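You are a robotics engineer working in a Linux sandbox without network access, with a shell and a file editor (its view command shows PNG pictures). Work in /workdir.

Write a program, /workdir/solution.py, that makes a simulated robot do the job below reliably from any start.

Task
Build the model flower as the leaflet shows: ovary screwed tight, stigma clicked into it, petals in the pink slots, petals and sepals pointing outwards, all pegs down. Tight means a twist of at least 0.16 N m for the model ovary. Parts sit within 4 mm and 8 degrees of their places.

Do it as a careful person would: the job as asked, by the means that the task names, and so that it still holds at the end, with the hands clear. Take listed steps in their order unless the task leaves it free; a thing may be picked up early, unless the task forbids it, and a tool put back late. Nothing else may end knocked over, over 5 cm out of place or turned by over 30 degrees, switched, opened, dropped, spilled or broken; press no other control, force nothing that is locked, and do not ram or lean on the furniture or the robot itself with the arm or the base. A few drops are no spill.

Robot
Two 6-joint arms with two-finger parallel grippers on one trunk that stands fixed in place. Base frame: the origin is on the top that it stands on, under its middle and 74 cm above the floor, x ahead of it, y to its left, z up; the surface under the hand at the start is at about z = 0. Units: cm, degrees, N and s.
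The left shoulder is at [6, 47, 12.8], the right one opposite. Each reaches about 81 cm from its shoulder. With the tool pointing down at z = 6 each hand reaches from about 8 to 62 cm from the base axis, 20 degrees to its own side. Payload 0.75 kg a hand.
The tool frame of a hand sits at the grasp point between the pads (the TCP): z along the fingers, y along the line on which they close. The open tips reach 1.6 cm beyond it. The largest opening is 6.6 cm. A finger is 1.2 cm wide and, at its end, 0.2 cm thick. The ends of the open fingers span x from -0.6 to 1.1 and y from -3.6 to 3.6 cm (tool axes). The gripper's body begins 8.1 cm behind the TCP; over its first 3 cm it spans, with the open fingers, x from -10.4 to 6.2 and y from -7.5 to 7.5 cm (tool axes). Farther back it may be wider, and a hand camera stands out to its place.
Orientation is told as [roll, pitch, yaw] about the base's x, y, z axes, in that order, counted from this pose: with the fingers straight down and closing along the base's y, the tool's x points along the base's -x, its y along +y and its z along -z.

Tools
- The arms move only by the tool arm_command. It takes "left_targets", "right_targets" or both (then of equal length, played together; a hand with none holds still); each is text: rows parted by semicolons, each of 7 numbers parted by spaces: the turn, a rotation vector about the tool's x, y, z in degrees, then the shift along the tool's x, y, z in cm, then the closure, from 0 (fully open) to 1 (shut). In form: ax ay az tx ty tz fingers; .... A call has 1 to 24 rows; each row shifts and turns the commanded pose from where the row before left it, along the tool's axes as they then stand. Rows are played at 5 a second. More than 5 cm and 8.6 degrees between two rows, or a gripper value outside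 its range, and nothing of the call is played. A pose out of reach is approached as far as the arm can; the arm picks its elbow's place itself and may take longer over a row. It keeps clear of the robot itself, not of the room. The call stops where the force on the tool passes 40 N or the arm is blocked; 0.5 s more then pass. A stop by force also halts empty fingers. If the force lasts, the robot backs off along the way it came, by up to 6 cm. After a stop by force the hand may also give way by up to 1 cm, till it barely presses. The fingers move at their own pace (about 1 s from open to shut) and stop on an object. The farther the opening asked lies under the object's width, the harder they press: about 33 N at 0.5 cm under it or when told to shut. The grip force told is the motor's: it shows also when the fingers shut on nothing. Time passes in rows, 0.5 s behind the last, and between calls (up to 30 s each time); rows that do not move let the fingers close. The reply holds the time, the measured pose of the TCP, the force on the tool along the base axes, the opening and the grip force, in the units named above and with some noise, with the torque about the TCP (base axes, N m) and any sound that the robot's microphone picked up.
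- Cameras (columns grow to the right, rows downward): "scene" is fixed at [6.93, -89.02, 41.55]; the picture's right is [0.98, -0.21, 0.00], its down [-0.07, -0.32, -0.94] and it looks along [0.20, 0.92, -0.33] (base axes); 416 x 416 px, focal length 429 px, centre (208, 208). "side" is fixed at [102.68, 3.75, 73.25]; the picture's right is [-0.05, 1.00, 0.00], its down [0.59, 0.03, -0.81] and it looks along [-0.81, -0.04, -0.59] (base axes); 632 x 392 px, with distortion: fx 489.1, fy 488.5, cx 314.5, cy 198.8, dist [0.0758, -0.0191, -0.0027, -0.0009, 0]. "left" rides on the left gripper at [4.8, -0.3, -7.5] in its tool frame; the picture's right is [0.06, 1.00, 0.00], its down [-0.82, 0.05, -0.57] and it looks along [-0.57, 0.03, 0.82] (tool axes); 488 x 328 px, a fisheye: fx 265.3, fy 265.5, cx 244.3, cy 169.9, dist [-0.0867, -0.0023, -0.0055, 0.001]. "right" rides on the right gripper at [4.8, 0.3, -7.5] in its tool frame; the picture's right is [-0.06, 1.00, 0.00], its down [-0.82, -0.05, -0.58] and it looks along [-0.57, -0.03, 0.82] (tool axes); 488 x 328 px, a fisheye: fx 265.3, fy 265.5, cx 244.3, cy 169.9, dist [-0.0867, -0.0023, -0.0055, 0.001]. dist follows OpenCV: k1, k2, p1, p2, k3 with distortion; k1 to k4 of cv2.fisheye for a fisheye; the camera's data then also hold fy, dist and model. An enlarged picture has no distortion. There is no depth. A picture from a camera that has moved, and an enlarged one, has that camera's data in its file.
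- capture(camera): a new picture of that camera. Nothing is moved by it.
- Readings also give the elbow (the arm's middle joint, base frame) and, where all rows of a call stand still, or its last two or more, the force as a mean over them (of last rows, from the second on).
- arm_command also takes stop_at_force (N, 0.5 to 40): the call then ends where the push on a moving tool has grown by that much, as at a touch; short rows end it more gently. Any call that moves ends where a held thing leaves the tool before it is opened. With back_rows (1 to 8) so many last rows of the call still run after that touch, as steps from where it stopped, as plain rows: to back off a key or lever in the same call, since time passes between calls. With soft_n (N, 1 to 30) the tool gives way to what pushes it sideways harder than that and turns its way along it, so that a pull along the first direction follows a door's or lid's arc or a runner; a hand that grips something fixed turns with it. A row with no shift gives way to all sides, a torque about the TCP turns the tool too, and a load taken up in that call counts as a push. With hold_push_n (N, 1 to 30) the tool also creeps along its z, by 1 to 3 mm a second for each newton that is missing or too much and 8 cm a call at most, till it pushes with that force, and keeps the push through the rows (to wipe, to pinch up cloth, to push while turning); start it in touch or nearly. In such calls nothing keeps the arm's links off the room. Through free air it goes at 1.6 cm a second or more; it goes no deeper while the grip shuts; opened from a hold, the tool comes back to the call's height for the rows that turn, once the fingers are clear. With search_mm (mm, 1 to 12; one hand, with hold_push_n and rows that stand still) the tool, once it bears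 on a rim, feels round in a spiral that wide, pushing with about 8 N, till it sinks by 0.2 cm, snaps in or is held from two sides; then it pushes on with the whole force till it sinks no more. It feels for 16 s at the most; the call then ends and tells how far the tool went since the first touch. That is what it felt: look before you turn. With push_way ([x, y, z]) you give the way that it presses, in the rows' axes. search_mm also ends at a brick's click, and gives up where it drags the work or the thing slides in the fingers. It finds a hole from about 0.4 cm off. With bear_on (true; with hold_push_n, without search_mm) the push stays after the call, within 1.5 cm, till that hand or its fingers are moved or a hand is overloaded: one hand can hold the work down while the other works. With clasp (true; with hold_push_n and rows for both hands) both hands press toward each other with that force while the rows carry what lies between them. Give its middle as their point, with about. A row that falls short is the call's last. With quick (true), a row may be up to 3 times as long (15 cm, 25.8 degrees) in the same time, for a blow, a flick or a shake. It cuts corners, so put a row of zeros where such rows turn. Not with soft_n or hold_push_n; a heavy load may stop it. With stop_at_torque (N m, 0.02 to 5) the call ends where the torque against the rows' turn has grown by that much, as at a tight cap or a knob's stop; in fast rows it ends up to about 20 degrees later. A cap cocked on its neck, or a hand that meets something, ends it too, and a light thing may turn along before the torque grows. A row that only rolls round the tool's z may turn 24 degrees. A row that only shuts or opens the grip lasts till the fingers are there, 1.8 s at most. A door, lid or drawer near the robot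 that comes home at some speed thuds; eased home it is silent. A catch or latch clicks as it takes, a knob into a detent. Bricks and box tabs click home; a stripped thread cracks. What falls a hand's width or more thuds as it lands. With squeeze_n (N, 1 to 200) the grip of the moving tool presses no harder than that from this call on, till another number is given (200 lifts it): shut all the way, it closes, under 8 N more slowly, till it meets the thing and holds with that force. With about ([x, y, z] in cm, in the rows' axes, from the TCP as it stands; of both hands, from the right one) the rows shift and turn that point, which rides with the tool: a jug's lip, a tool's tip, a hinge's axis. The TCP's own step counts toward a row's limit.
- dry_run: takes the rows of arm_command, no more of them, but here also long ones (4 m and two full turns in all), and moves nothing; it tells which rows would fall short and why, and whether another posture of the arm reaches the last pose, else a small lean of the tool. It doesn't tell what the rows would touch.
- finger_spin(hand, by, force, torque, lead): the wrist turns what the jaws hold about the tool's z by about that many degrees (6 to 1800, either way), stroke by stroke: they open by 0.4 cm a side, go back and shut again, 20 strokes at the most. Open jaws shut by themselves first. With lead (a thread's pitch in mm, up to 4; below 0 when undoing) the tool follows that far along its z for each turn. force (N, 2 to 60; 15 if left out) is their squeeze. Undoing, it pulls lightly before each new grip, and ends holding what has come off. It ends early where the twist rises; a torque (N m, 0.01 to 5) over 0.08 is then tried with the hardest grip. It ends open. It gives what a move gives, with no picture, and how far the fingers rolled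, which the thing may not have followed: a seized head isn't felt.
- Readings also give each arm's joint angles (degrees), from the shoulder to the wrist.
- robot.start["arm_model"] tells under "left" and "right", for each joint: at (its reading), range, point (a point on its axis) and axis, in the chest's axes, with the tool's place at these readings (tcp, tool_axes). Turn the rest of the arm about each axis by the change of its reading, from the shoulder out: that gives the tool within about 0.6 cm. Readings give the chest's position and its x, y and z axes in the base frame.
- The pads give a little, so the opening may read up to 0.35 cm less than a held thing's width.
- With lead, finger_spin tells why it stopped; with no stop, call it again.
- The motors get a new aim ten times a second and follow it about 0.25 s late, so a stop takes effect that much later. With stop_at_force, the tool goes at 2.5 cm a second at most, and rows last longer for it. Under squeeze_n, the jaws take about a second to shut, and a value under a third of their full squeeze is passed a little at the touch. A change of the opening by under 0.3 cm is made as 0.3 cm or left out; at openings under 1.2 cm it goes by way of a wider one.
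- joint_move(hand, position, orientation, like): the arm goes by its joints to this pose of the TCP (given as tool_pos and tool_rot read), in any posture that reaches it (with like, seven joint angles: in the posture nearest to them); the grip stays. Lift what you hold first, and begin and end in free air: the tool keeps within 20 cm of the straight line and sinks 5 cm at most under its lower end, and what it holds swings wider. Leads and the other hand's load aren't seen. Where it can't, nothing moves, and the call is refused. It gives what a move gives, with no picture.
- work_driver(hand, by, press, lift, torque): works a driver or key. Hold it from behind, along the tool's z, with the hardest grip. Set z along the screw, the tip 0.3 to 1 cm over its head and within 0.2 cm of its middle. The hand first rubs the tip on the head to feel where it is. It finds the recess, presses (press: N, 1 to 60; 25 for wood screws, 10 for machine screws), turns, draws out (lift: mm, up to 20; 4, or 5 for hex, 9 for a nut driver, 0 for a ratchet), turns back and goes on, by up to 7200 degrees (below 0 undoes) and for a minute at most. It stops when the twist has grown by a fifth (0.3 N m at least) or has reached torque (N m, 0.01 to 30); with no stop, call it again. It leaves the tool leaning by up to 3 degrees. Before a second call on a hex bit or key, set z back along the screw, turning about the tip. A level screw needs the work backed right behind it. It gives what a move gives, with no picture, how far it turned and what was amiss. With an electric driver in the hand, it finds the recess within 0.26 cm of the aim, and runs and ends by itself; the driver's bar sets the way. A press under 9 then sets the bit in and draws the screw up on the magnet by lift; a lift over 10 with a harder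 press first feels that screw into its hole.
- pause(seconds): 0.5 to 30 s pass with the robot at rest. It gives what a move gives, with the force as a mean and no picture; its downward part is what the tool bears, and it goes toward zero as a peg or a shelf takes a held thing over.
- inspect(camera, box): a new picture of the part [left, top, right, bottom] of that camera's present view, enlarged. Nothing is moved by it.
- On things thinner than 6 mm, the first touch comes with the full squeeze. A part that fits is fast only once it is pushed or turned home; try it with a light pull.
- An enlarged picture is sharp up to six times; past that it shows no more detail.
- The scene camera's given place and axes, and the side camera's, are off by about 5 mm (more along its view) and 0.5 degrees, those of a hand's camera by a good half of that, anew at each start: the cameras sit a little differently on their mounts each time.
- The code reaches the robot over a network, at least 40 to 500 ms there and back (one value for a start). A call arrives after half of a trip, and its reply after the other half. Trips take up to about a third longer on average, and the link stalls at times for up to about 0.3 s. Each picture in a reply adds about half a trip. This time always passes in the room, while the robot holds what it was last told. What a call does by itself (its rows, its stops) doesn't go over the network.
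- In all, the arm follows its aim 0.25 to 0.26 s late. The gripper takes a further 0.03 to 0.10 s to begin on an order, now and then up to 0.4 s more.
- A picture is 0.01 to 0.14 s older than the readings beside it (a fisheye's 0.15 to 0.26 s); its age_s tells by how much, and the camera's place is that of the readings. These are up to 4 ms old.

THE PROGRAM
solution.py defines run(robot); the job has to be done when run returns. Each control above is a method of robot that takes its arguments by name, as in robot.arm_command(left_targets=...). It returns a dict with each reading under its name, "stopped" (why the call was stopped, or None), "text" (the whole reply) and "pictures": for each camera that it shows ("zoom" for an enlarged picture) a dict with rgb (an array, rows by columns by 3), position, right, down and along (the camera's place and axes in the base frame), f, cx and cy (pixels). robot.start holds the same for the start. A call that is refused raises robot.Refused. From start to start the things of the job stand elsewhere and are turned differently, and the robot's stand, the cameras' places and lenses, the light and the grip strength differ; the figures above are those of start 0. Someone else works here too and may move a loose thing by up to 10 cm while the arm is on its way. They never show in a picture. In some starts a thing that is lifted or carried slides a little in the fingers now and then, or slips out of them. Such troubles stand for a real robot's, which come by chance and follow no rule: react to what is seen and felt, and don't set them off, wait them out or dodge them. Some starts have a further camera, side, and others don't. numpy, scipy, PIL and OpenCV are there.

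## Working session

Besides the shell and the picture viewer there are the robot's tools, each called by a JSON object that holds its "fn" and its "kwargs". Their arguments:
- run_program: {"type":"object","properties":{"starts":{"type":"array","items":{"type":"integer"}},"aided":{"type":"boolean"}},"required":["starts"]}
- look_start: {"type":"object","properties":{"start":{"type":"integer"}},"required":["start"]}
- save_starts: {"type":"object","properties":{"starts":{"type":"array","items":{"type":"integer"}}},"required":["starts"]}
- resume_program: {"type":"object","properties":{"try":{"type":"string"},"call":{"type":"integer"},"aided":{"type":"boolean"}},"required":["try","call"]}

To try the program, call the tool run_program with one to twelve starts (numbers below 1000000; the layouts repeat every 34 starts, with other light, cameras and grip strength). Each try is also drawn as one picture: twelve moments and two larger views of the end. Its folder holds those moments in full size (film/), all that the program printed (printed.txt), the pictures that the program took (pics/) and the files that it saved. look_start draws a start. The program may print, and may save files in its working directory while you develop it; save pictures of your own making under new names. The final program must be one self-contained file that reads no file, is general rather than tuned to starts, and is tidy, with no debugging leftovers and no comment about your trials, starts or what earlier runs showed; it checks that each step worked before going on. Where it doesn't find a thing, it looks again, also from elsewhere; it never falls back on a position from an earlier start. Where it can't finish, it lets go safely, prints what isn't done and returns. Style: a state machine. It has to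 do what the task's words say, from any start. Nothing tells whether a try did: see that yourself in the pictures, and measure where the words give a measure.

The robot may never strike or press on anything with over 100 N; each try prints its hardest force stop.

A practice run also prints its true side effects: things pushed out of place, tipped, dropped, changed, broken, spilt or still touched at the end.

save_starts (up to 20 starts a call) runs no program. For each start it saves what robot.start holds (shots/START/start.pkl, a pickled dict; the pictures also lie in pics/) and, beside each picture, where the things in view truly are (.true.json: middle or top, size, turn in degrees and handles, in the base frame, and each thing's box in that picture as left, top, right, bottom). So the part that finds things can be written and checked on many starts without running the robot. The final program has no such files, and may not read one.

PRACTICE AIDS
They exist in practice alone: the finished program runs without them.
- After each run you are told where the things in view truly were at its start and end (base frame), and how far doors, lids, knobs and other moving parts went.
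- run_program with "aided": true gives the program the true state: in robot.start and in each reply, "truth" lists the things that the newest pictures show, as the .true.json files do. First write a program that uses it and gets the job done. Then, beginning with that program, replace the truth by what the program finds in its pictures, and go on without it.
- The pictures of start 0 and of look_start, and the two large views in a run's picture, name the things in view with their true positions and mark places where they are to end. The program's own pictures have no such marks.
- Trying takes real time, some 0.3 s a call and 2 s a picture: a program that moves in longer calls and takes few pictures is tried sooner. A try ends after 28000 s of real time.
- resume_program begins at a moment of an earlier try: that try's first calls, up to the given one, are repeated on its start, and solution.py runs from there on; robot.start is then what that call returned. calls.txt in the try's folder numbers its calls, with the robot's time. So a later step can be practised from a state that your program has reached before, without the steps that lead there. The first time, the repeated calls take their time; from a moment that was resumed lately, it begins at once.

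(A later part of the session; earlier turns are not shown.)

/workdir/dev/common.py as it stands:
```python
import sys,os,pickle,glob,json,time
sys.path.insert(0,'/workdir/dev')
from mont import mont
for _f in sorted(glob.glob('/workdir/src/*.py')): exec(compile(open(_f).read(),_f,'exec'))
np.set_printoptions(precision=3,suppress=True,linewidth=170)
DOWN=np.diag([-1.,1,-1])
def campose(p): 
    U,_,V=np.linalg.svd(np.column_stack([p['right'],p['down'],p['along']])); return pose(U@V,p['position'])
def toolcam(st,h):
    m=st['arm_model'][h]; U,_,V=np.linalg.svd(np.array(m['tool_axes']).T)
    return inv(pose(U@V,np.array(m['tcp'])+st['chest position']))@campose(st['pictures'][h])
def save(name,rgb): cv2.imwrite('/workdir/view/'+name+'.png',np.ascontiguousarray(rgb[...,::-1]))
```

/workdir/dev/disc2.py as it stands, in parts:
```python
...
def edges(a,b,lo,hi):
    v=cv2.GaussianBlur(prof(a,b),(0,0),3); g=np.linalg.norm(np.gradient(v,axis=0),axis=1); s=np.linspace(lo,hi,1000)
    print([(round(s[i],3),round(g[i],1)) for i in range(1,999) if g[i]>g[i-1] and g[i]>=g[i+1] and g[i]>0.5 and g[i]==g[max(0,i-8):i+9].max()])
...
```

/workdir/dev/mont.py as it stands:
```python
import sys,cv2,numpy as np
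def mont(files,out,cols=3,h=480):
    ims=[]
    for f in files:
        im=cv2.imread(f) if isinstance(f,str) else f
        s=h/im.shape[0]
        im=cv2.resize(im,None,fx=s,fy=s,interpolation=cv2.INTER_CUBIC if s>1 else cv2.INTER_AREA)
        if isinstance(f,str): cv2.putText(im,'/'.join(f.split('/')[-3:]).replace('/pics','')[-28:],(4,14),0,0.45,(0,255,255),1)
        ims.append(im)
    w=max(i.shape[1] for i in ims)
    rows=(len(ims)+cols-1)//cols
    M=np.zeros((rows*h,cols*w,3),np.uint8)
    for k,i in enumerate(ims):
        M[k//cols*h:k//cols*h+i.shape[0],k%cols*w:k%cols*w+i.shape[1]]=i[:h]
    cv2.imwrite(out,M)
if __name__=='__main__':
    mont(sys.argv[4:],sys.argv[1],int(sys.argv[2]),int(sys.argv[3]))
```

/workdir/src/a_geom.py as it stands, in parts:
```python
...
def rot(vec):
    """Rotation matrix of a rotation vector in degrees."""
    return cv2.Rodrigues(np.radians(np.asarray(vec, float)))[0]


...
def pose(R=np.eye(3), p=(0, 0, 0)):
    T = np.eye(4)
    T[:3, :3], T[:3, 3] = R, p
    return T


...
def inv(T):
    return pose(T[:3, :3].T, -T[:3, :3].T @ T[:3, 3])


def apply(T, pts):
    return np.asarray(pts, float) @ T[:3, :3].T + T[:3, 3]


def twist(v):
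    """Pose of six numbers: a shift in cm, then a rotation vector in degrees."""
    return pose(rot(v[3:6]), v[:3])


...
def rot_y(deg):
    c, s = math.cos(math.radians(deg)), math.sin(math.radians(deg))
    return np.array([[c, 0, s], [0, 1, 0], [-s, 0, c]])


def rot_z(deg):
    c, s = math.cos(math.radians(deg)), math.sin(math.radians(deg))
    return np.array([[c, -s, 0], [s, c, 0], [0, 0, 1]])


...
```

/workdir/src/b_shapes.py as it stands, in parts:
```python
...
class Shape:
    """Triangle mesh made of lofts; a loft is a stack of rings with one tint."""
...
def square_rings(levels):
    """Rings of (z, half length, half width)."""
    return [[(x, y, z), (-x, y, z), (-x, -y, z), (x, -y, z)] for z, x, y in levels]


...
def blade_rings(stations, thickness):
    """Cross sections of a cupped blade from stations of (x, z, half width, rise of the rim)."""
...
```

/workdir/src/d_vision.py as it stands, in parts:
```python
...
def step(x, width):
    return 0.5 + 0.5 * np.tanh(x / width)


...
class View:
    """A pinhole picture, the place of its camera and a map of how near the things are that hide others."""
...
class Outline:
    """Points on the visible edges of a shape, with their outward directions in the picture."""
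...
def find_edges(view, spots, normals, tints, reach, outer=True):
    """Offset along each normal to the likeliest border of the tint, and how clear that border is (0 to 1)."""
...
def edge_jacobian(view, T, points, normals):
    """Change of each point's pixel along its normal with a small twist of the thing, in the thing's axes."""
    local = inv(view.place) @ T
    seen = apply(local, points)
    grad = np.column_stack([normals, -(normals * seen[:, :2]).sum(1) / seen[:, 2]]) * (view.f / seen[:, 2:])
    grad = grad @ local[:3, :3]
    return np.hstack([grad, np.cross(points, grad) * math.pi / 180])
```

View /workdir/start0/pics/000_side.png

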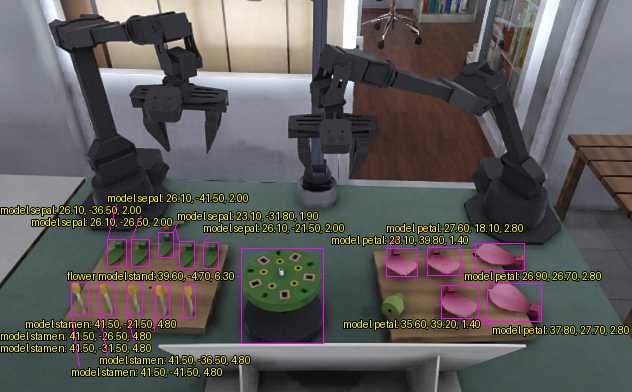

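View /workdir/view/sep.png

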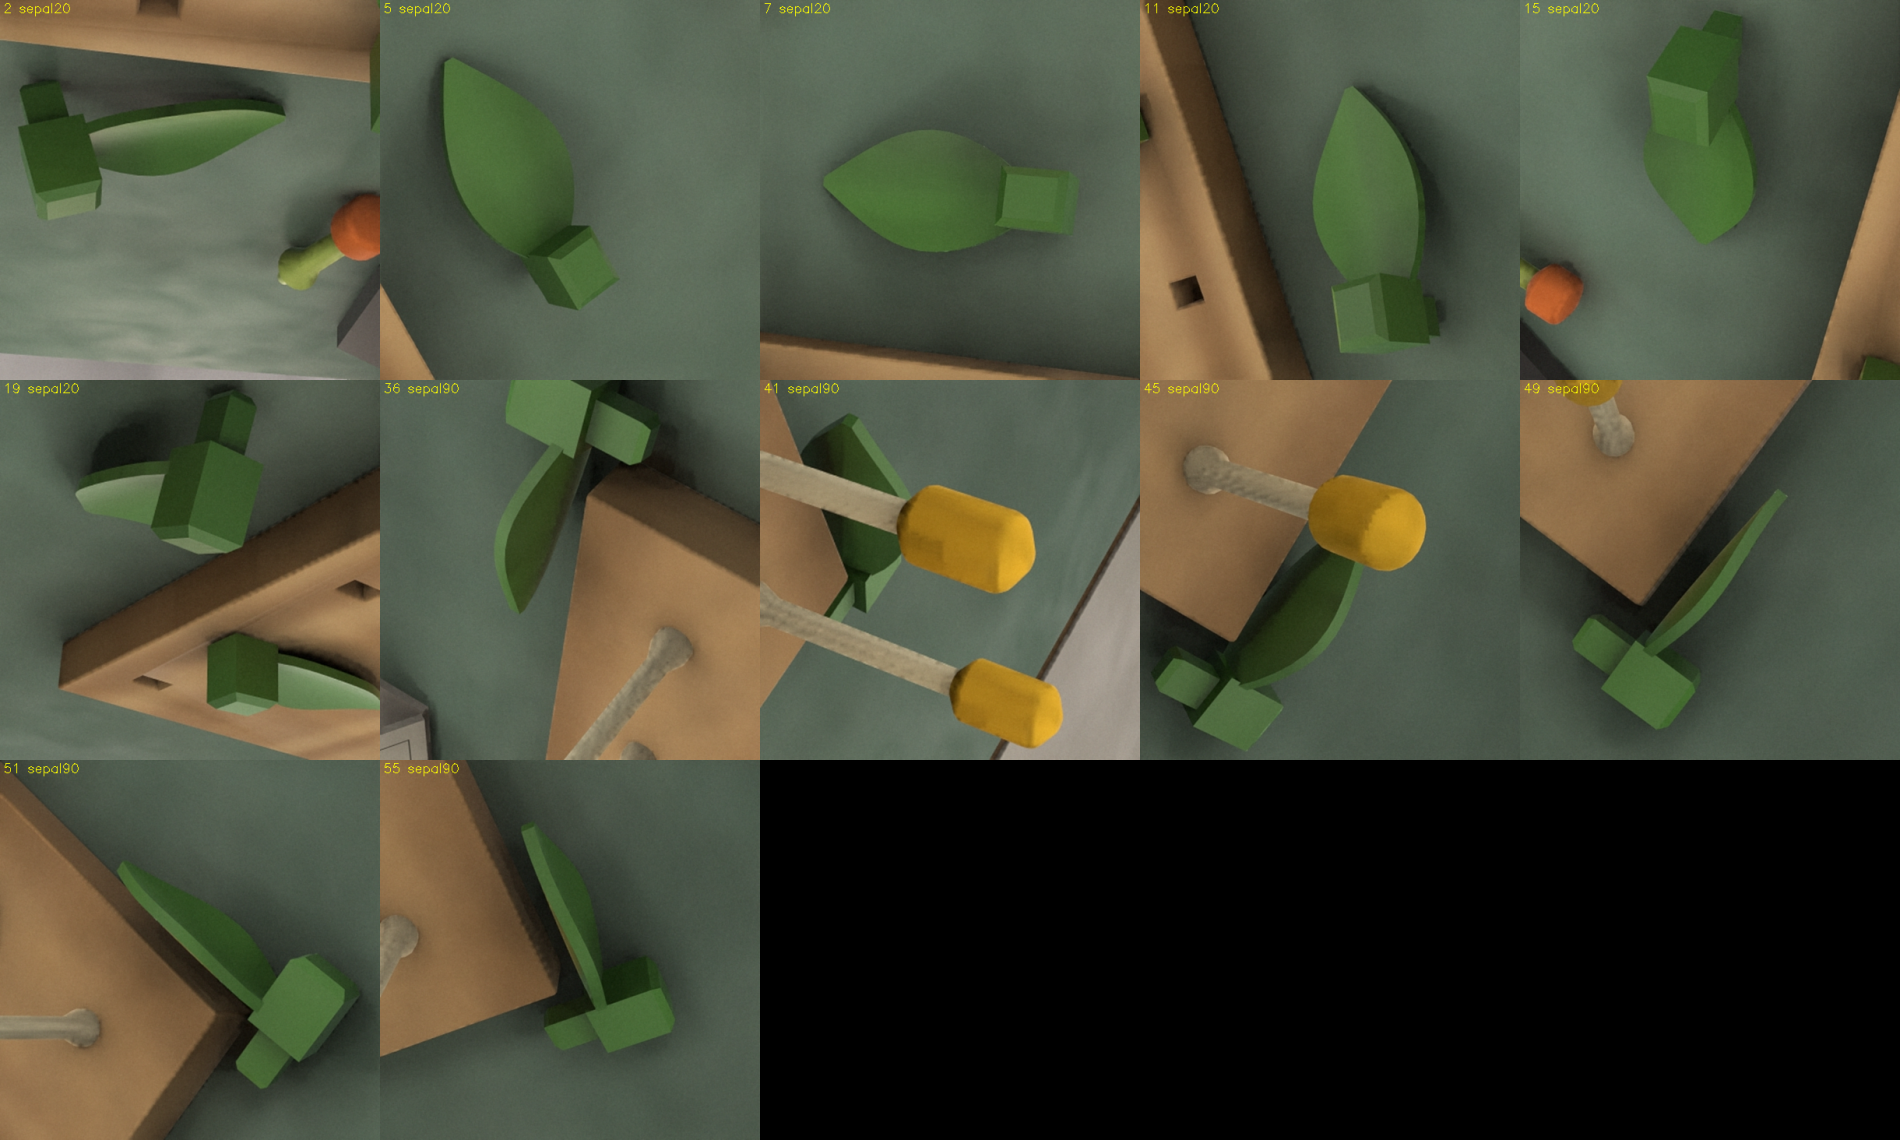

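View /workdir/view/pet.png

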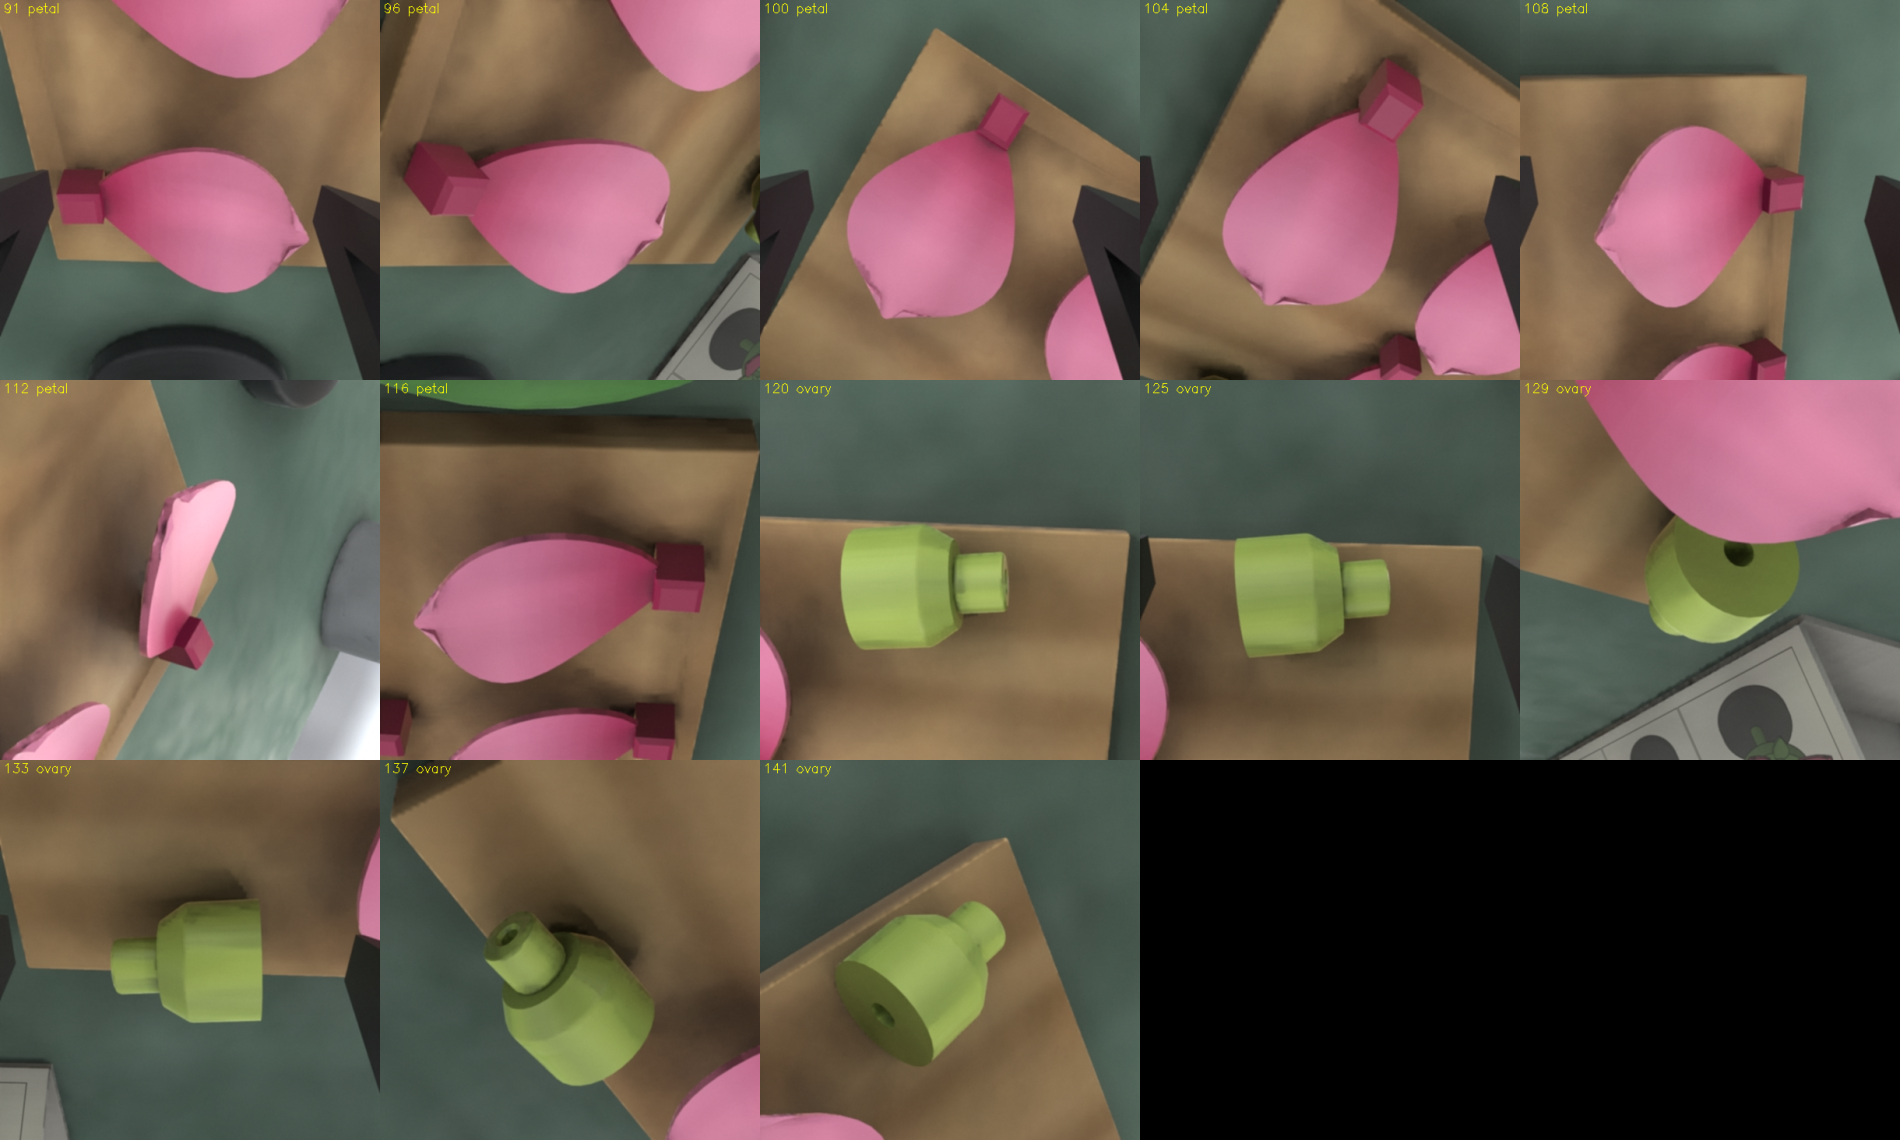

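View /workdir/view/sti.png

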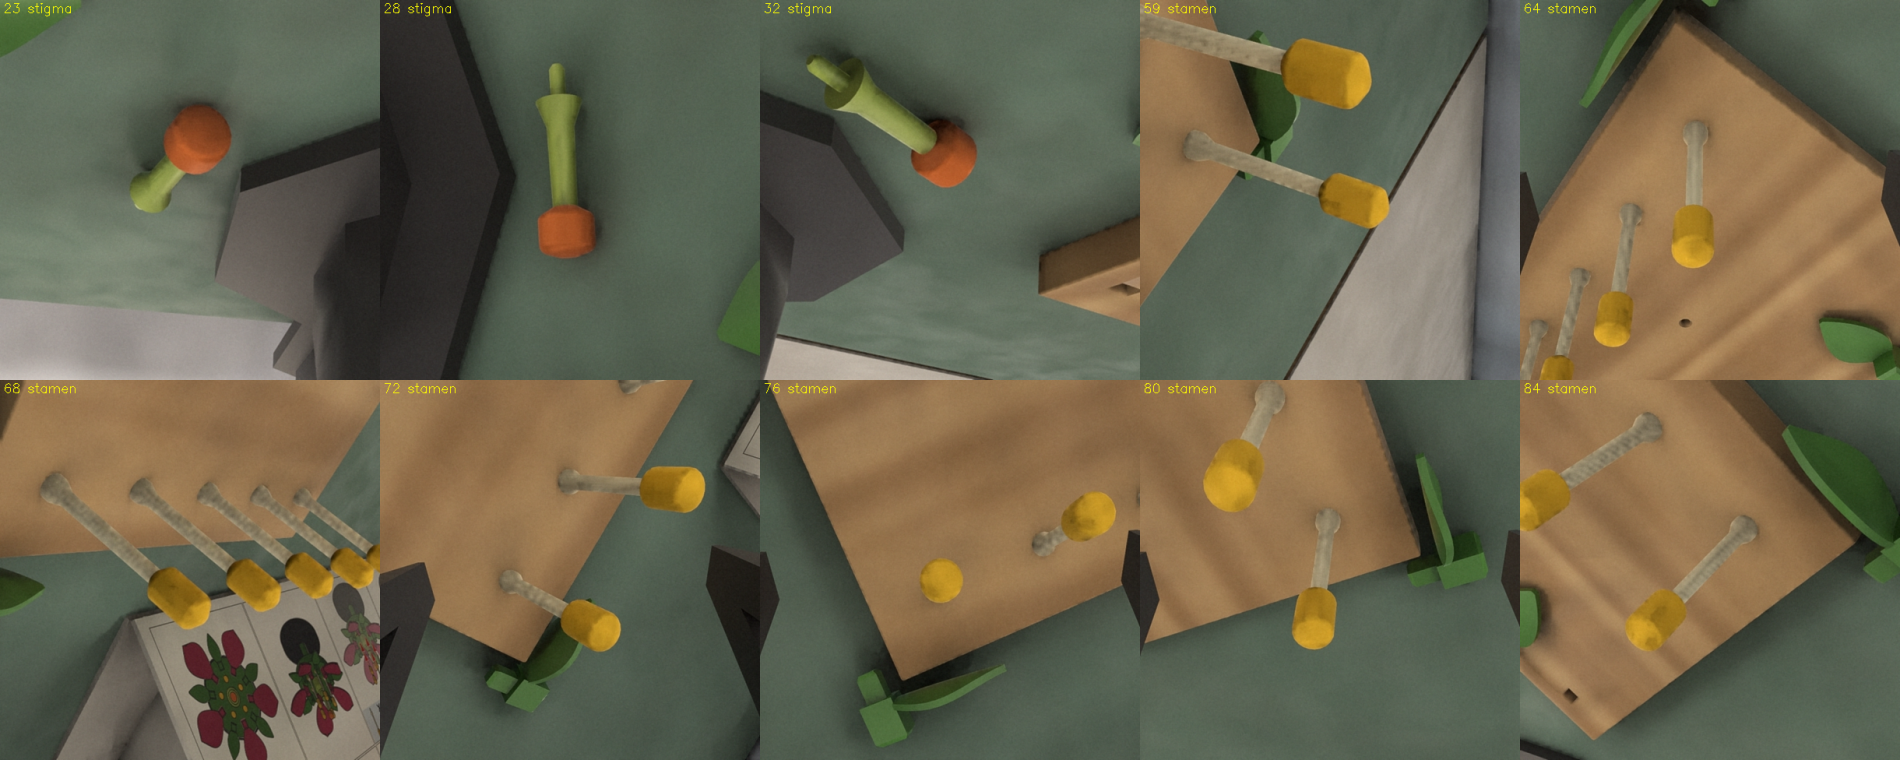

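```bash
cd /workdir; head -60 dev/summ.txt; python3 - <<'E'
import json,glob,collections
S=collections.Counter()
for f in glob.glob('shots/*/pics/*.true.json'):
    d=json.load(open(f))
    for t in (d if isinstance(d,list) else d.get('things',d)):
        S[(t['name'],tuple(t['size']))]+=1
print(S); print(json.dumps(d)[:1200])
E
```

```text
== 0 ['scene', 'right', 'left', 'side'] [28.56, 4.12, 26.37] [28.04, -21.61, 30.76]
    flower model stand [39.6, -4.7, 6.3] [15.0, 15.0, 12.5] -78.0 0 [0.0, 12.5] 
    model petal [23.1, 39.8, 1.4] [6.2, 9.3, 5.1] 166.0 18 [-2.4, 5.3] 
    model petal [26.9, 26.7, 2.8] [6.2, 9.3, 5.1] -85.0 4 [0.0, 5.7] 
    model petal [27.6, 18.1, 2.8] [6.2, 9.3, 5.1] -85.0 4 [0.0, 5.7] 
    model petal [35.6, 39.2, 1.4] [6.2, 9.3, 5.1] 146.0 19 [-2.8, 5.6] 
    model petal [37.8, 27.7, 2.8] [6.2, 9.3, 5.1] -85.0 4 [0.0, 5.7] 
    model sepal [23.1, -31.8, 1.9] [3.0, 6.7, 3.4] -87.0 7 [-0.1, 3.8] 
    model sepal [26.1, -41.5, 2.0] [3.0, 6.7, 3.4] -90.0 3 [0.1, 3.9] 
    model sepal [26.1, -36.5, 2.0] [3.0, 6.7, 3.4] -90.0 3 [0.1, 3.9] 
    model sepal [26.1, -26.5, 2.0] [3.0, 6.7, 3.4] -90.0 3 [0.1, 3.9] 
    model sepal [26.1, -21.5, 2.0] [3.0, 6.7, 3.4] -90.0 3 [0.1, 3.9] 
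    model stamen [41.5, -41.5, 4.8] [1.3, 1.3, 8.8] -90.0 0 [0.5, 9.2] 
    model stamen [41.5, -36.5, 4.8] [1.3, 1.3, 8.8] -90.0 0 [0.5, 9.2] 
    model stamen [41.5, -31.5, 4.8] [1.3, 1.3, 8.8] -90.0 0 [0.5, 9.2] 
    model stamen [41.5, -26.5, 4.8] [1.3, 1.3, 8.8] -90.0 0 [0.5, 9.2] 
    model stamen [41.5, -21.5, 4.8] [1.3, 1.3, 8.8] -90.0 0 [0.5, 9.2] 
== 1 ['scene', 'right', 'left', 'side'] [28.22, 6.46, 28.72] [32.32, -13.96, 26.49]
    flower model stand [34.4, 0.9, 6.3] [15.0, 15.0, 12.5] -15.0 0 [0.0, 12.5] 
    model petal [26.2, 39.5, 1.4] [6.2, 9.3, 5.1] -174.0 19 [-2.8, 5.6] 
    model petal [26.9, 20.9, 2.8] [6.2, 9.3, 5.1] -91.0 4 [0.0, 5.7] 
    model petal [27.1, 29.5, 2.8] [6.2, 9.3, 5.1] -91.0 4 [0.0, 5.7] 
    model petal [38.1, 29.2, 2.8] [6.2, 9.3, 5.1] -91.0 4 [0.0, 5.7] 
    model petal [38.4, 37.8, 2.8] [6.2, 9.3, 5.1] -91.0 4 [0.0, 5.7] 
    model sepal [8.2, -30.2, 0.9] [3.0, 6.7, 3.4] 92.0 20 [-1.8, 3.6] 
    model sepal [15.9, -36.9, 0.9] [3.0, 6.7, 3.4] 102.0 20 [-1.8, 3.6] 
    model sepal [22.0, -44.8, 1.9] [3.0, 6.7, 3.4] -136.0 11 [-0.3, 4.1] 
    model sepal [30.8, -19.5, 2.0] [3.0, 6.7, 3.4] -179.0 7 [-0.1, 4.1] 
    model sepal [42.2, -47.6, 1.5] [3.0, 6.7, 3.4] -5.0 90 [-0.8, 3.8] 
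    model stamen [41.5, -41.5, 4.8] [1.3, 1.3, 8.8] -90.0 0 [0.5, 9.2] 
    model stamen [41.5, -36.5, 4.8] [1.3, 1.3, 8.8] -90.0 0 [0.5, 9.2] 
    model stamen [41.5, -31.5, 4.8] [1.3, 1.3, 8.8] -90.0 0 [0.5, 9.2] 
    model stamen [41.5, -26.5, 4.8] [1.3, 1.3, 8.8] -90.0 0 [0.5, 9.2] 
    model stamen [41.5, -21.5, 4.8] [1.3, 1.3, 8.8] -90.0 0 [0.5, 9.2] 
== 2 ['scene', 'right', 'left', 'side'] [31.9, 15.27, 26.52] [30.49, -17.8, 26.6]
    flower model stand [28.3, 1.1, 6.3] [15.0, 15.0, 12.5] -132.0 0 [0.0, 12.5] 
    model petal [27.5, 19.9, 2.8] [6.2, 9.3, 5.1] -90.0 4 [0.0, 5.7] 
    model petal [27.5, 28.5, 2.8] [6.2, 9.3, 5.1] -90.0 4 [0.0, 5.7] 
    model petal [27.5, 37.1, 2.8] [6.2, 9.3, 5.1] -90.0 3 [0.0, 5.7] 
    model petal [38.5, 28.5, 2.8] [6.2, 9.3, 5.1] -90.0 4 [0.0, 5.7] 
    model petal [38.5, 37.1, 2.8] [6.2, 9.3, 5.1] -90.0 4 [0.0, 5.7] 
    model sepal [18.0, -28.6, 0.9] [3.0, 6.7, 3.4] 179.0 20 [-1.8, 3.6] 
    model sepal [26.8, -33.6, 2.0] [3.0, 6.7, 3.4] -92.0 3 [0.1, 3.9] 
    model sepal [27.2, -23.6, 2.0] [3.0, 6.7, 3.4] -92.0 3 [0.1, 3.9] 
    model sepal [27.3, -18.6, 2.0] [3.0, 6.7, 3.4] -92.0 3 [0.1, 3.9] 
    model sepal [45.7, -41.2, 1.5] [3.0, 6.7, 3.4] 88.0 90 [-0.8, 3.8] 
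    model stamen [42.0, -39.2, 4.8] [1.3, 1.3, 8.8] -92.0 0 [0.5, 9.2] 
    model stamen [42.2, -34.2, 4.8] [1.3, 1.3, 8.8] -92.0 0 [0.5, 9.2] 
    model stamen [42.4, -29.2, 4.8] [1.3, 1.3, 8.8] -92.0 0 [0.5, 9.2] 
    model stamen [42.6, -24.2, 4.8] [1.3, 1.3, 8.8] -92.0 0 [0.5, 9.2] 
    model stamen [42.7, -19.2, 4.8] [1.3, 1.3, 8.8] -92.0 0 [0.5, 9.2] 
== 3 ['scene', 'right', 'left', 'side'] [32.46, 14.07, 26.5] [33.6, -10.63, 26.41]
    flower model stand [30.3, 5.7, 6.3] [15.0, 15.0, 12.5] -121.0 0 [0.0, 12.5] 
    model petal [21.2, 26.0, 2.8] [6.2, 9.3, 5.1] -100.0 4 [0.0, 5.7] 
    model petal [22.7, 34.5, 2.8] [6.2, 9.3, 5.1] -100.0 4 [0.0, 5.7] 
    model petal [24.1, 43.0, 2.8] [6.2, 9.3, 5.1] -100.0 4 [0.0, 5.7] 
    model petal [33.5, 32.7, 2.8] [6.2, 9.3, 5.1] -100.0 4 [0.0, 5.7] 
    model petal [39.4, 43.2, 1.4] [6.2, 9.3, 5.1] 169.0 19 [-2.8, 5.6] 
    model sepal [4.8, -23.5, 0.9] [3.0, 6.7, 3.4] 65.0 20 [-1.8, 3.6] 
    model sepal [11.6, -30.7, 0.9] [3.0, 6.7, 3.4] 0.0 20 [-1.8, 3.6] 
Counter({('model petal', (6.2, 9.3, 5.1)): 680, ('model sepal', (3.0, 6.7, 3.4)): 680, ('model stamen', (1.3, 1.3, 8.8)): 680, ('flower model stand', (15.0, 15.0, 12.5)): 136})
{"time_s": 0.0, "things": [{"name": "flower model stand", "centre": [30.3, 0.2, 6.3], "size": [15.0, 15.0, 12.5], "yaw": 104.0, "tilt": 0, "foot_top_z": [0.0, 12.5], "box": [32, -59, 213, 113]}, {"name": "model petal", "centre": [23.3, 37.6, 2.8], "size": [6.2, 9.3, 5.1], "yaw": -89.0, "tilt": 4, "foot_top_z": [0.0, 5.7], "box": [391, -15, 449, 64]}, {"name": "model sepal", "centre": [32.5, -14.4, 1.2], "size": [3.0, 6.7, 3.4], "yaw": -90.0, "tilt": 168, "foot_top_z": [-1.1, 3.6], "box": [42, 27, 74, 77]}, {"name": "model stamen", "centre": [43.8, -22.8, 4.8], "size": [1.3, 1.3, 8.8], "yaw": -97.0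, "tilt": 0, "foot_top_z": [0.5, 9.2], "box": [6, 118, 31, 147]}, {"name": "model petal", "centre": [23.5, 29.0, 2.8], "size": [6.2, 9.3, 5.1], "yaw": -89.0, "tilt": 4, "foot_top_z": [0.0, 5.7], "box": [344, -35, 409, 44]}, {"name": "model sepal", "centre": [25.5, -17.9, 1.9], "size": [3.0, 6.7, 3.4], "yaw": -73.0, "tilt": 7, "foot_top_z": [-0.1, 3.8], "box": [10, -22, 70, 54]}, {"name": "model stamen", "centre": [43.2, -27.8, 4.8], "size": [1.3, 1.3, 8.8], "yaw": -97.0, "tilt": 0, "foot_top_z": [0.5, 9.2], "box": [-7, 117, 16, 145]}, {"name": "model petal", "centre": [23.8, 20.4, 2.8], "s
```

```bash
cd /workdir; cat > dev/fit.py <<'E'
# generic multi-view shape fitter
from common import *
from cal2 import truecam
CAST={'right':(0.05,-0.08),'left':(0.01,-0.02)}
def loadviews(run,tag,skip=(),tcam=truecam,cast=CAST):
    st,log=pickle.load(open(f'/workdir/runs/{run}/log.pkl','rb'))
    out=[]
    for i,l in enumerate(log):
        if l[0]=='pic' and l[2]==tag and i not in skip:
            v=View(l[4],tcam(l[1],l[4]),cast[l[1]]); v.rgb=l[4]['rgb']; v.i=i; v.place0=v.place.copy(); v.corr=np.zeros(6); out.append(v)
    return out
def draw(v,shape,T,scale=1,creases=True,reach=4,floor=None):
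    im=cv2.resize(v.rgb,None,fx=scale,fy=scale,interpolation=cv2.INTER_CUBIC)[...,::-1].copy()
    o=Outline(v,shape,T,400,creases,floor)
    if len(o.spots):
        d,c=find_edges(v,o.spots,o.normals,o.tints,reach,o.outer)
        for s,cc in zip(o.spots,c):
            cv2.circle(im,tuple(np.round(((s+.5)*scale-.5)*4).astype(int).tolist()),3,(255,255,255) if cc>.3 else (0,0,255),-1,cv2.LINE_AA,2)
    cv2.putText(im,str(getattr(v,'i','')),(4,16),0,0.55,(0,255,255),1)
    return im
def fit(make,th,sig,objs,reaches,camsig=(.05,.12),free=True,creases=True,floor=None,posesig=(3,20),extra=None):
    """objs: list of [pose, views]"""
    th=np.array(th,float); th0=th.copy(); sig=np.array(sig,float); n=len(th)
    views=[v for T,vs in objs for v in vs]; N=n+6*len(objs)+6*len(views)
    for reach in reaches:
        S=make(th); dV=[]
        for k in range(n):
            t=th.copy(); t[k]+=1e-3; dV.append((make(t,True)-S.vertices)/1e-3)
        dV=np.array(dV)
        H=np.zeros((N,N)); g=np.zeros(N); vi=0; stats=[]
        for oi,(T,vs) in enumerate(objs):
            for v in vs:
                o=Outline(v,S,T,400,creases and reach<7,floor)
                a0=n+6*oi; b0=n+6*len(objs)+6*vi; vi+=1
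                cs=np.repeat(camsig,3)*(1 if reach<12 else .3)
                H[b0:b0+6,b0:b0+6]+=np.diag(1/cs**2); g[b0:b0+6]-=v.corr/cs**2
                if len(o.spots)<5: continue
                d,c=find_edges(v,o.spots,o.normals,o.tints,reach,o.outer)
                Jp=edge_jacobian(v,T,o.points,o.normals)
                a,b=S.edges[o.edge].T
                J=np.zeros((len(d),N)); J[:,a0:a0+6]=Jp
                J[:,:n]=np.einsum('kpi,pi->pk',dV[:,a]*(1-o.part)[:,None]+dV[:,b]*o.part[:,None],Jp[:,:3])
                J[:,b0:b0+6]=-edge_jacobian(v,v.place,apply(inv(v.place)@T,o.points),o.normals)
                s=max(.6,reach/3); w=c/(1+(d/s)**2)/s**2*0.3
                H+=J.T@(J*w[:,None]); g+=J.T@(w*d); stats.append((np.sqrt((w*d*d).sum()/max(w.sum(),1e-9)),c.mean()))
            H[a0:a0+6,a0:a0+6]+=np.diag(1/np.repeat(posesig,3)**2)
        sg=sig if (free and reach<12) else sig*1e-3
        H[:n,:n]+=np.diag(1/sg**2); g[:n]-=(th-th0)/sg**2 if (free and reach<12) else 0
        if extra and reach<12:
            r=extra(th); Je=np.array([(extra(th+1e-4*e)-r)/1e-4 for e in np.eye(n)]).T
            H[:n,:n]+=Je.T@Je; g[:n]-=Je.T@r
        x=np.linalg.solve(H,g); th+=x[:n]
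        for oi,ob in enumerate(objs): ob[0]=ob[0]@twist(x[n+6*oi:n+6*oi+6])
        for vi,v in enumerate(views):
            v.corr+=x[n+6*len(objs)+6*vi:][:6]; v.place=v.place0@twist(v.corr)
    print('rms/clear',np.array(stats).T)
    return th,np.sqrt(np.diag(np.linalg.inv(H)))[:n]
def verts(lofts):
    out=[]
    for r,_ in lofts:
        r=np.asarray(r,float); out+=[*r.reshape(-1,3),r[0].mean(0),r[-1].mean(0)]
    return np.array(out)
def maker(f): return lambda t,only=False: verts(f(t)) if only else Shape(f(t))
E
cat > dev/fit_sepal.py <<'E'
from fit import *
TINTS['green']=lambda u,v,l: step(-0.48-0.6*u-v,0.06)*step(-0.02+0.1*v-u,0.04)
XS=[0.6,1.2,1.9,2.6,3.3,4.0,4.7,5.3]
def lofts(t):
    bx,by,bh,cz,cx,px,py,ph,pc,pcz,thick,L=t[:12]; z,w,r=t[12:].reshape(3,-1)
    return [(square_rings([(0,bx,by),(bh-cz,bx,by),(bh,bx-cx,by-cx)]),'green'),
            (square_rings([(-ph,px-pc,py-pc),(-ph+pcz,px,py),(0.1,px,py)]),'green'),
            (blade_rings(np.column_stack([XS+[L],z,w,r]),thick),'green')]
th=[.75,.7,2.2,.25,.15,.48,.33,1.2,.1,.2,.25,5.95]+[.2,.25,.35,.45,.55,.65,.75,.85,.95]+[.6,1.,1.4,1.5,1.45,1.2,.85,.5,.08]+[.05,.15,.3,.35,.3,.2,.1,.05,0]
sig=[.1]*11+[.2]+[.5]*9+[.3]*9+[.2]*9
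def extra(t):
    z,w,r=t[12:].reshape(3,-1); return np.concatenate([np.diff(z,3)/.03,np.diff(w,3)/.15,(r-w**2*(r[3]/w[3]**2))/.05])
make=maker(lofts); S=make(np.array(th)); c=np.array([2.6,0,.5])
R1=rot_z(179+90)@rot_y(20); R2=rot_z(178)@rot([90,0,0])
if len(sys.argv)>1: R2=eval(sys.argv[1])
objs=[[pose(R1,np.array([18,-28.6,.9])-R1@c),loadviews('007_start2','sepal20')],[pose(R2,np.array([45.7,-41.2,1.5])-R2@c),loadviews('007_start2','sepal90',(41,))]]
mont([draw(v,S,T) for T,vs in objs for v in vs],'view/a.png',4,480)
E
python3 dev/fit_sepal.py
```

```text
(no output)
```

View /workdir/view/a.png

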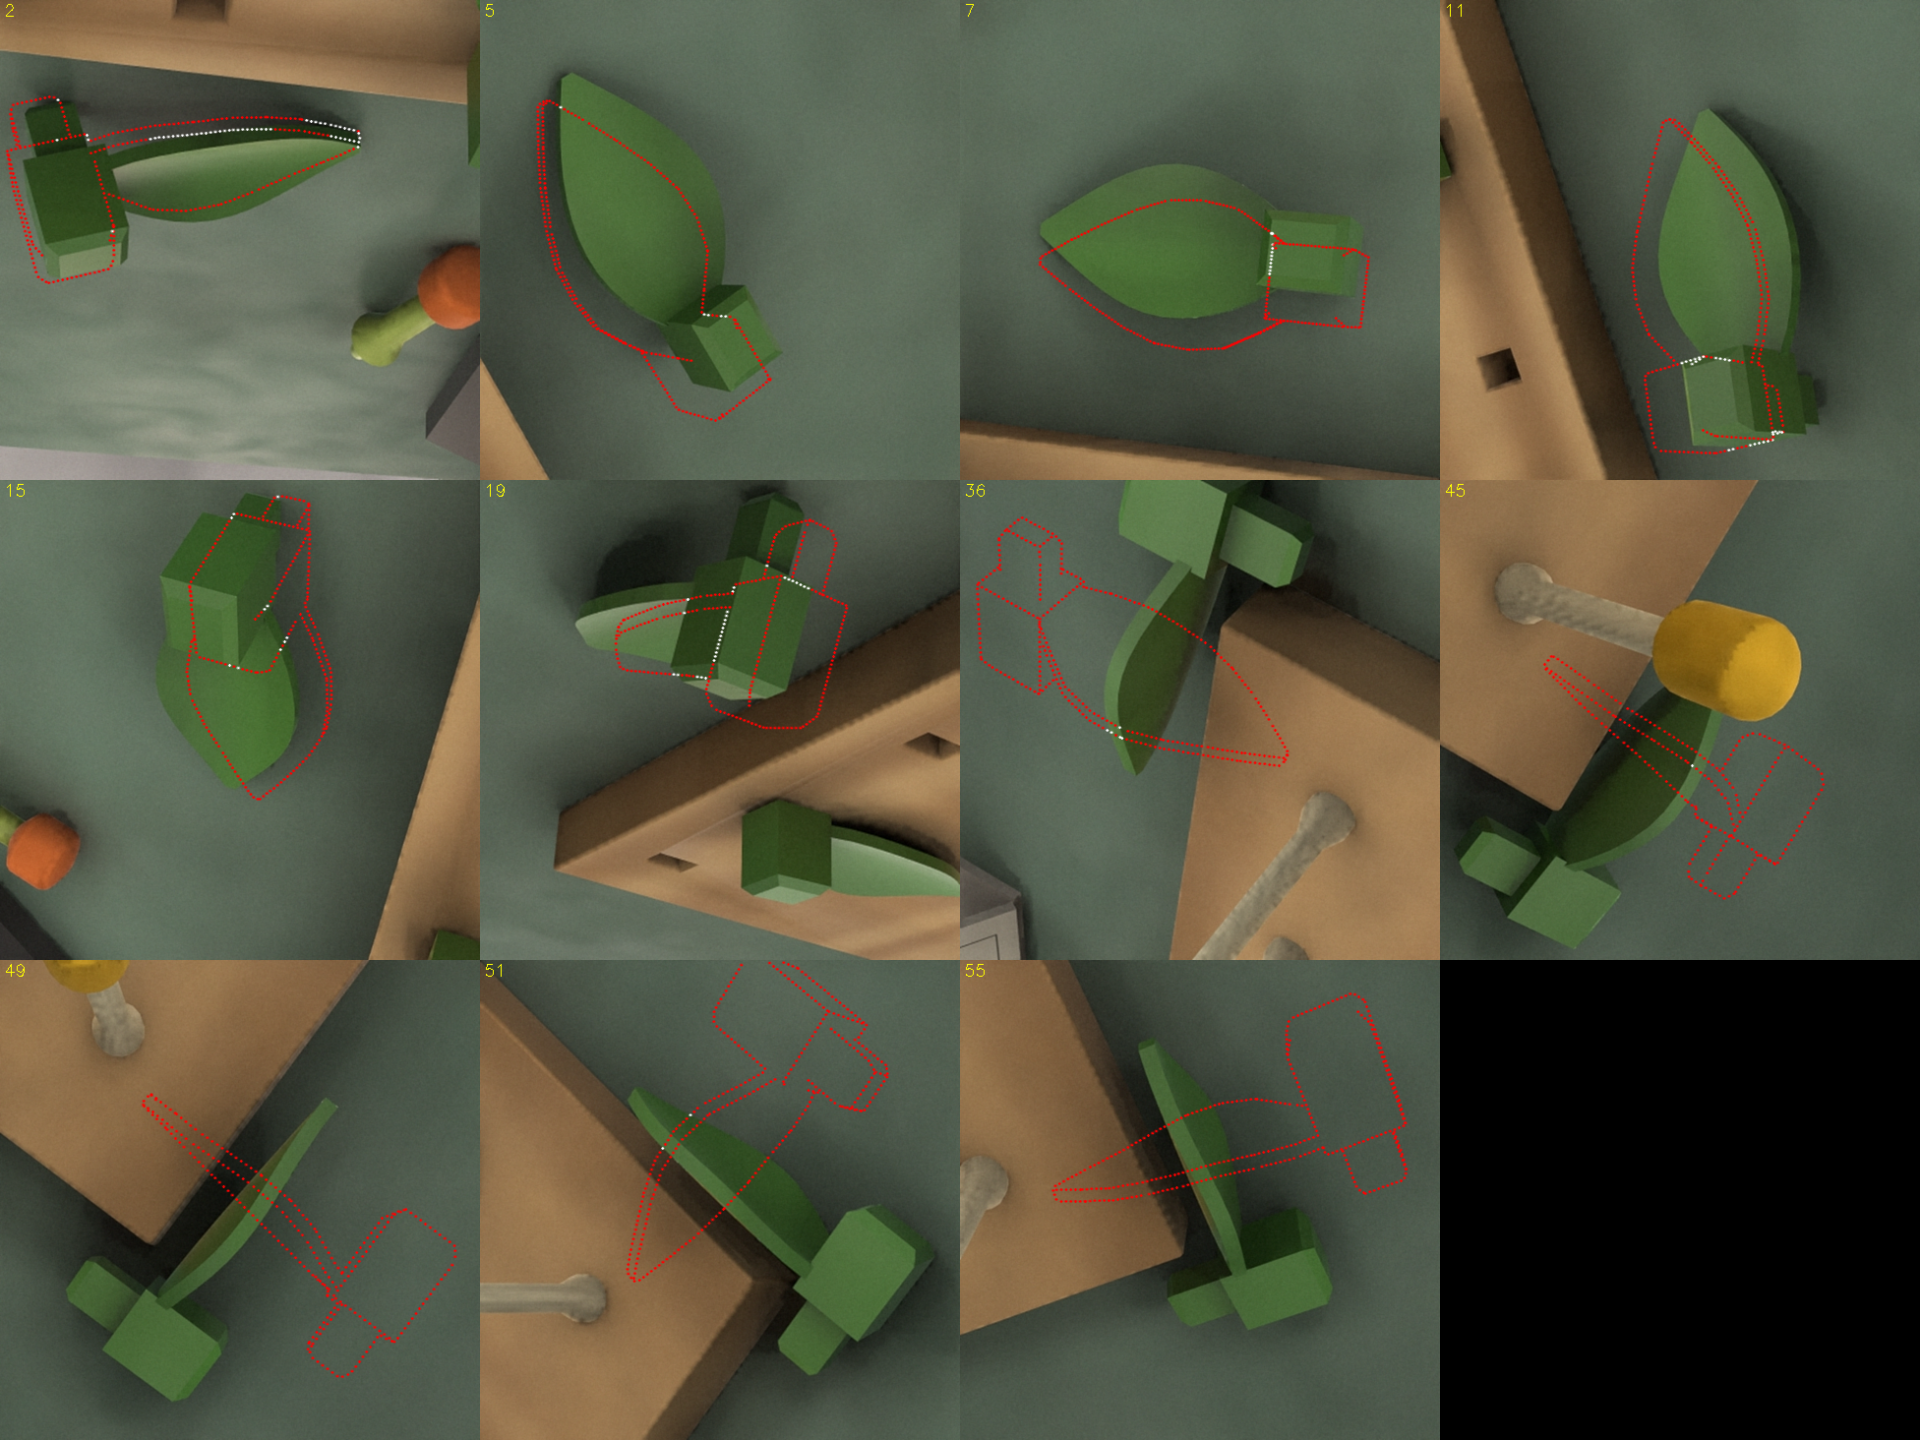

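```bash
cd /workdir; sed -i 's/R2=rot_z(178)/R2=rot_z(88)/' dev/fit_sepal.py; sed -i '$d' dev/fit_sepal.py; cat >> dev/fit_sepal.py <<'E'
th,sd=fit(make,th,sig,objs,[40,40,30,20,14,10,8,6,5,4,3,3,3,2,2],extra=extra)
print(th[:12],sd[:12],th[12:].reshape(3,-1),sep='\n'); S=make(th); print(S.vertices.min(0),S.vertices.max(0))
for T,vs in objs:
    print(apply(T,S.centre),T[:3,:3],apply(T,S.vertices)[:,2].min()); print(np.array([v.corr for v in vs]))
mont([draw(v,S,T) for T,vs in objs for v in vs],'view/a.png',4,480)
E
time python3 dev/fit_sepal.py
```

```text
rms/clear [[0.279 0.338 0.31  0.292 0.273 0.218 0.274 0.277 0.229 0.399 0.288]
 [0.607 0.668 0.601 0.654 0.577 0.586 0.474 0.462 0.716 0.664 0.638]]
[0.802 0.702 2.    0.195 0.193 0.502 0.354 1.173 0.002 0.195 0.307 5.861]
[0.002 0.002 0.008 0.009 0.012 0.003 0.003 0.007 0.005 0.098 0.003 0.012]
[[0.353 0.364 0.394 0.437 0.491 0.554 0.62  0.684 0.738]
 [0.63  1.057 1.383 1.538 1.509 1.296 0.929 0.533 0.127]
 [0.057 0.184 0.319 0.4   0.384 0.279 0.142 0.042 0.004]]
[-0.802 -1.538 -1.173] [5.876 1.538 2.   ]
[ 17.294 -28.681   0.729] [[-0.029  1.    -0.006]
 [-0.942 -0.03  -0.335]
 [-0.335 -0.004  0.942]] -0.22687399825846954
[[-0.047  0.024 -0.062 -0.12  -0.076  0.046]
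 [ 0.037  0.021  0.021 -0.025  0.1   -0.005]
 [ 0.02  -0.042  0.015  0.076  0.03   0.063]
 [-0.037 -0.107  0.048  0.164 -0.064 -0.003]
 [-0.006 -0.021 -0.013  0.042 -0.021  0.009]
 [-0.019  0.01   0.01  -0.041 -0.031  0.098]]
[ 44.958 -41.913   1.125] [[ 0.045 -0.011  0.999]
 [ 0.971 -0.237 -0.046]
 [ 0.237  0.972 -0.   ]] -0.37581361517916956
[[ 0.015 -0.003  0.002 -0.011  0.033  0.037]
 [-0.037 -0.037  0.02   0.084 -0.078 -0.002]
 [ 0.007  0.017 -0.029 -0.045  0.014  0.013]
 [-0.008 -0.019 -0.01  -0.018 -0.038 -0.07 ]
 [ 0.013  0.019 -0.009 -0.037  0.031  0.098]]
real	0m3.411s
user	0m3.003s
sys	0m0.235s
```

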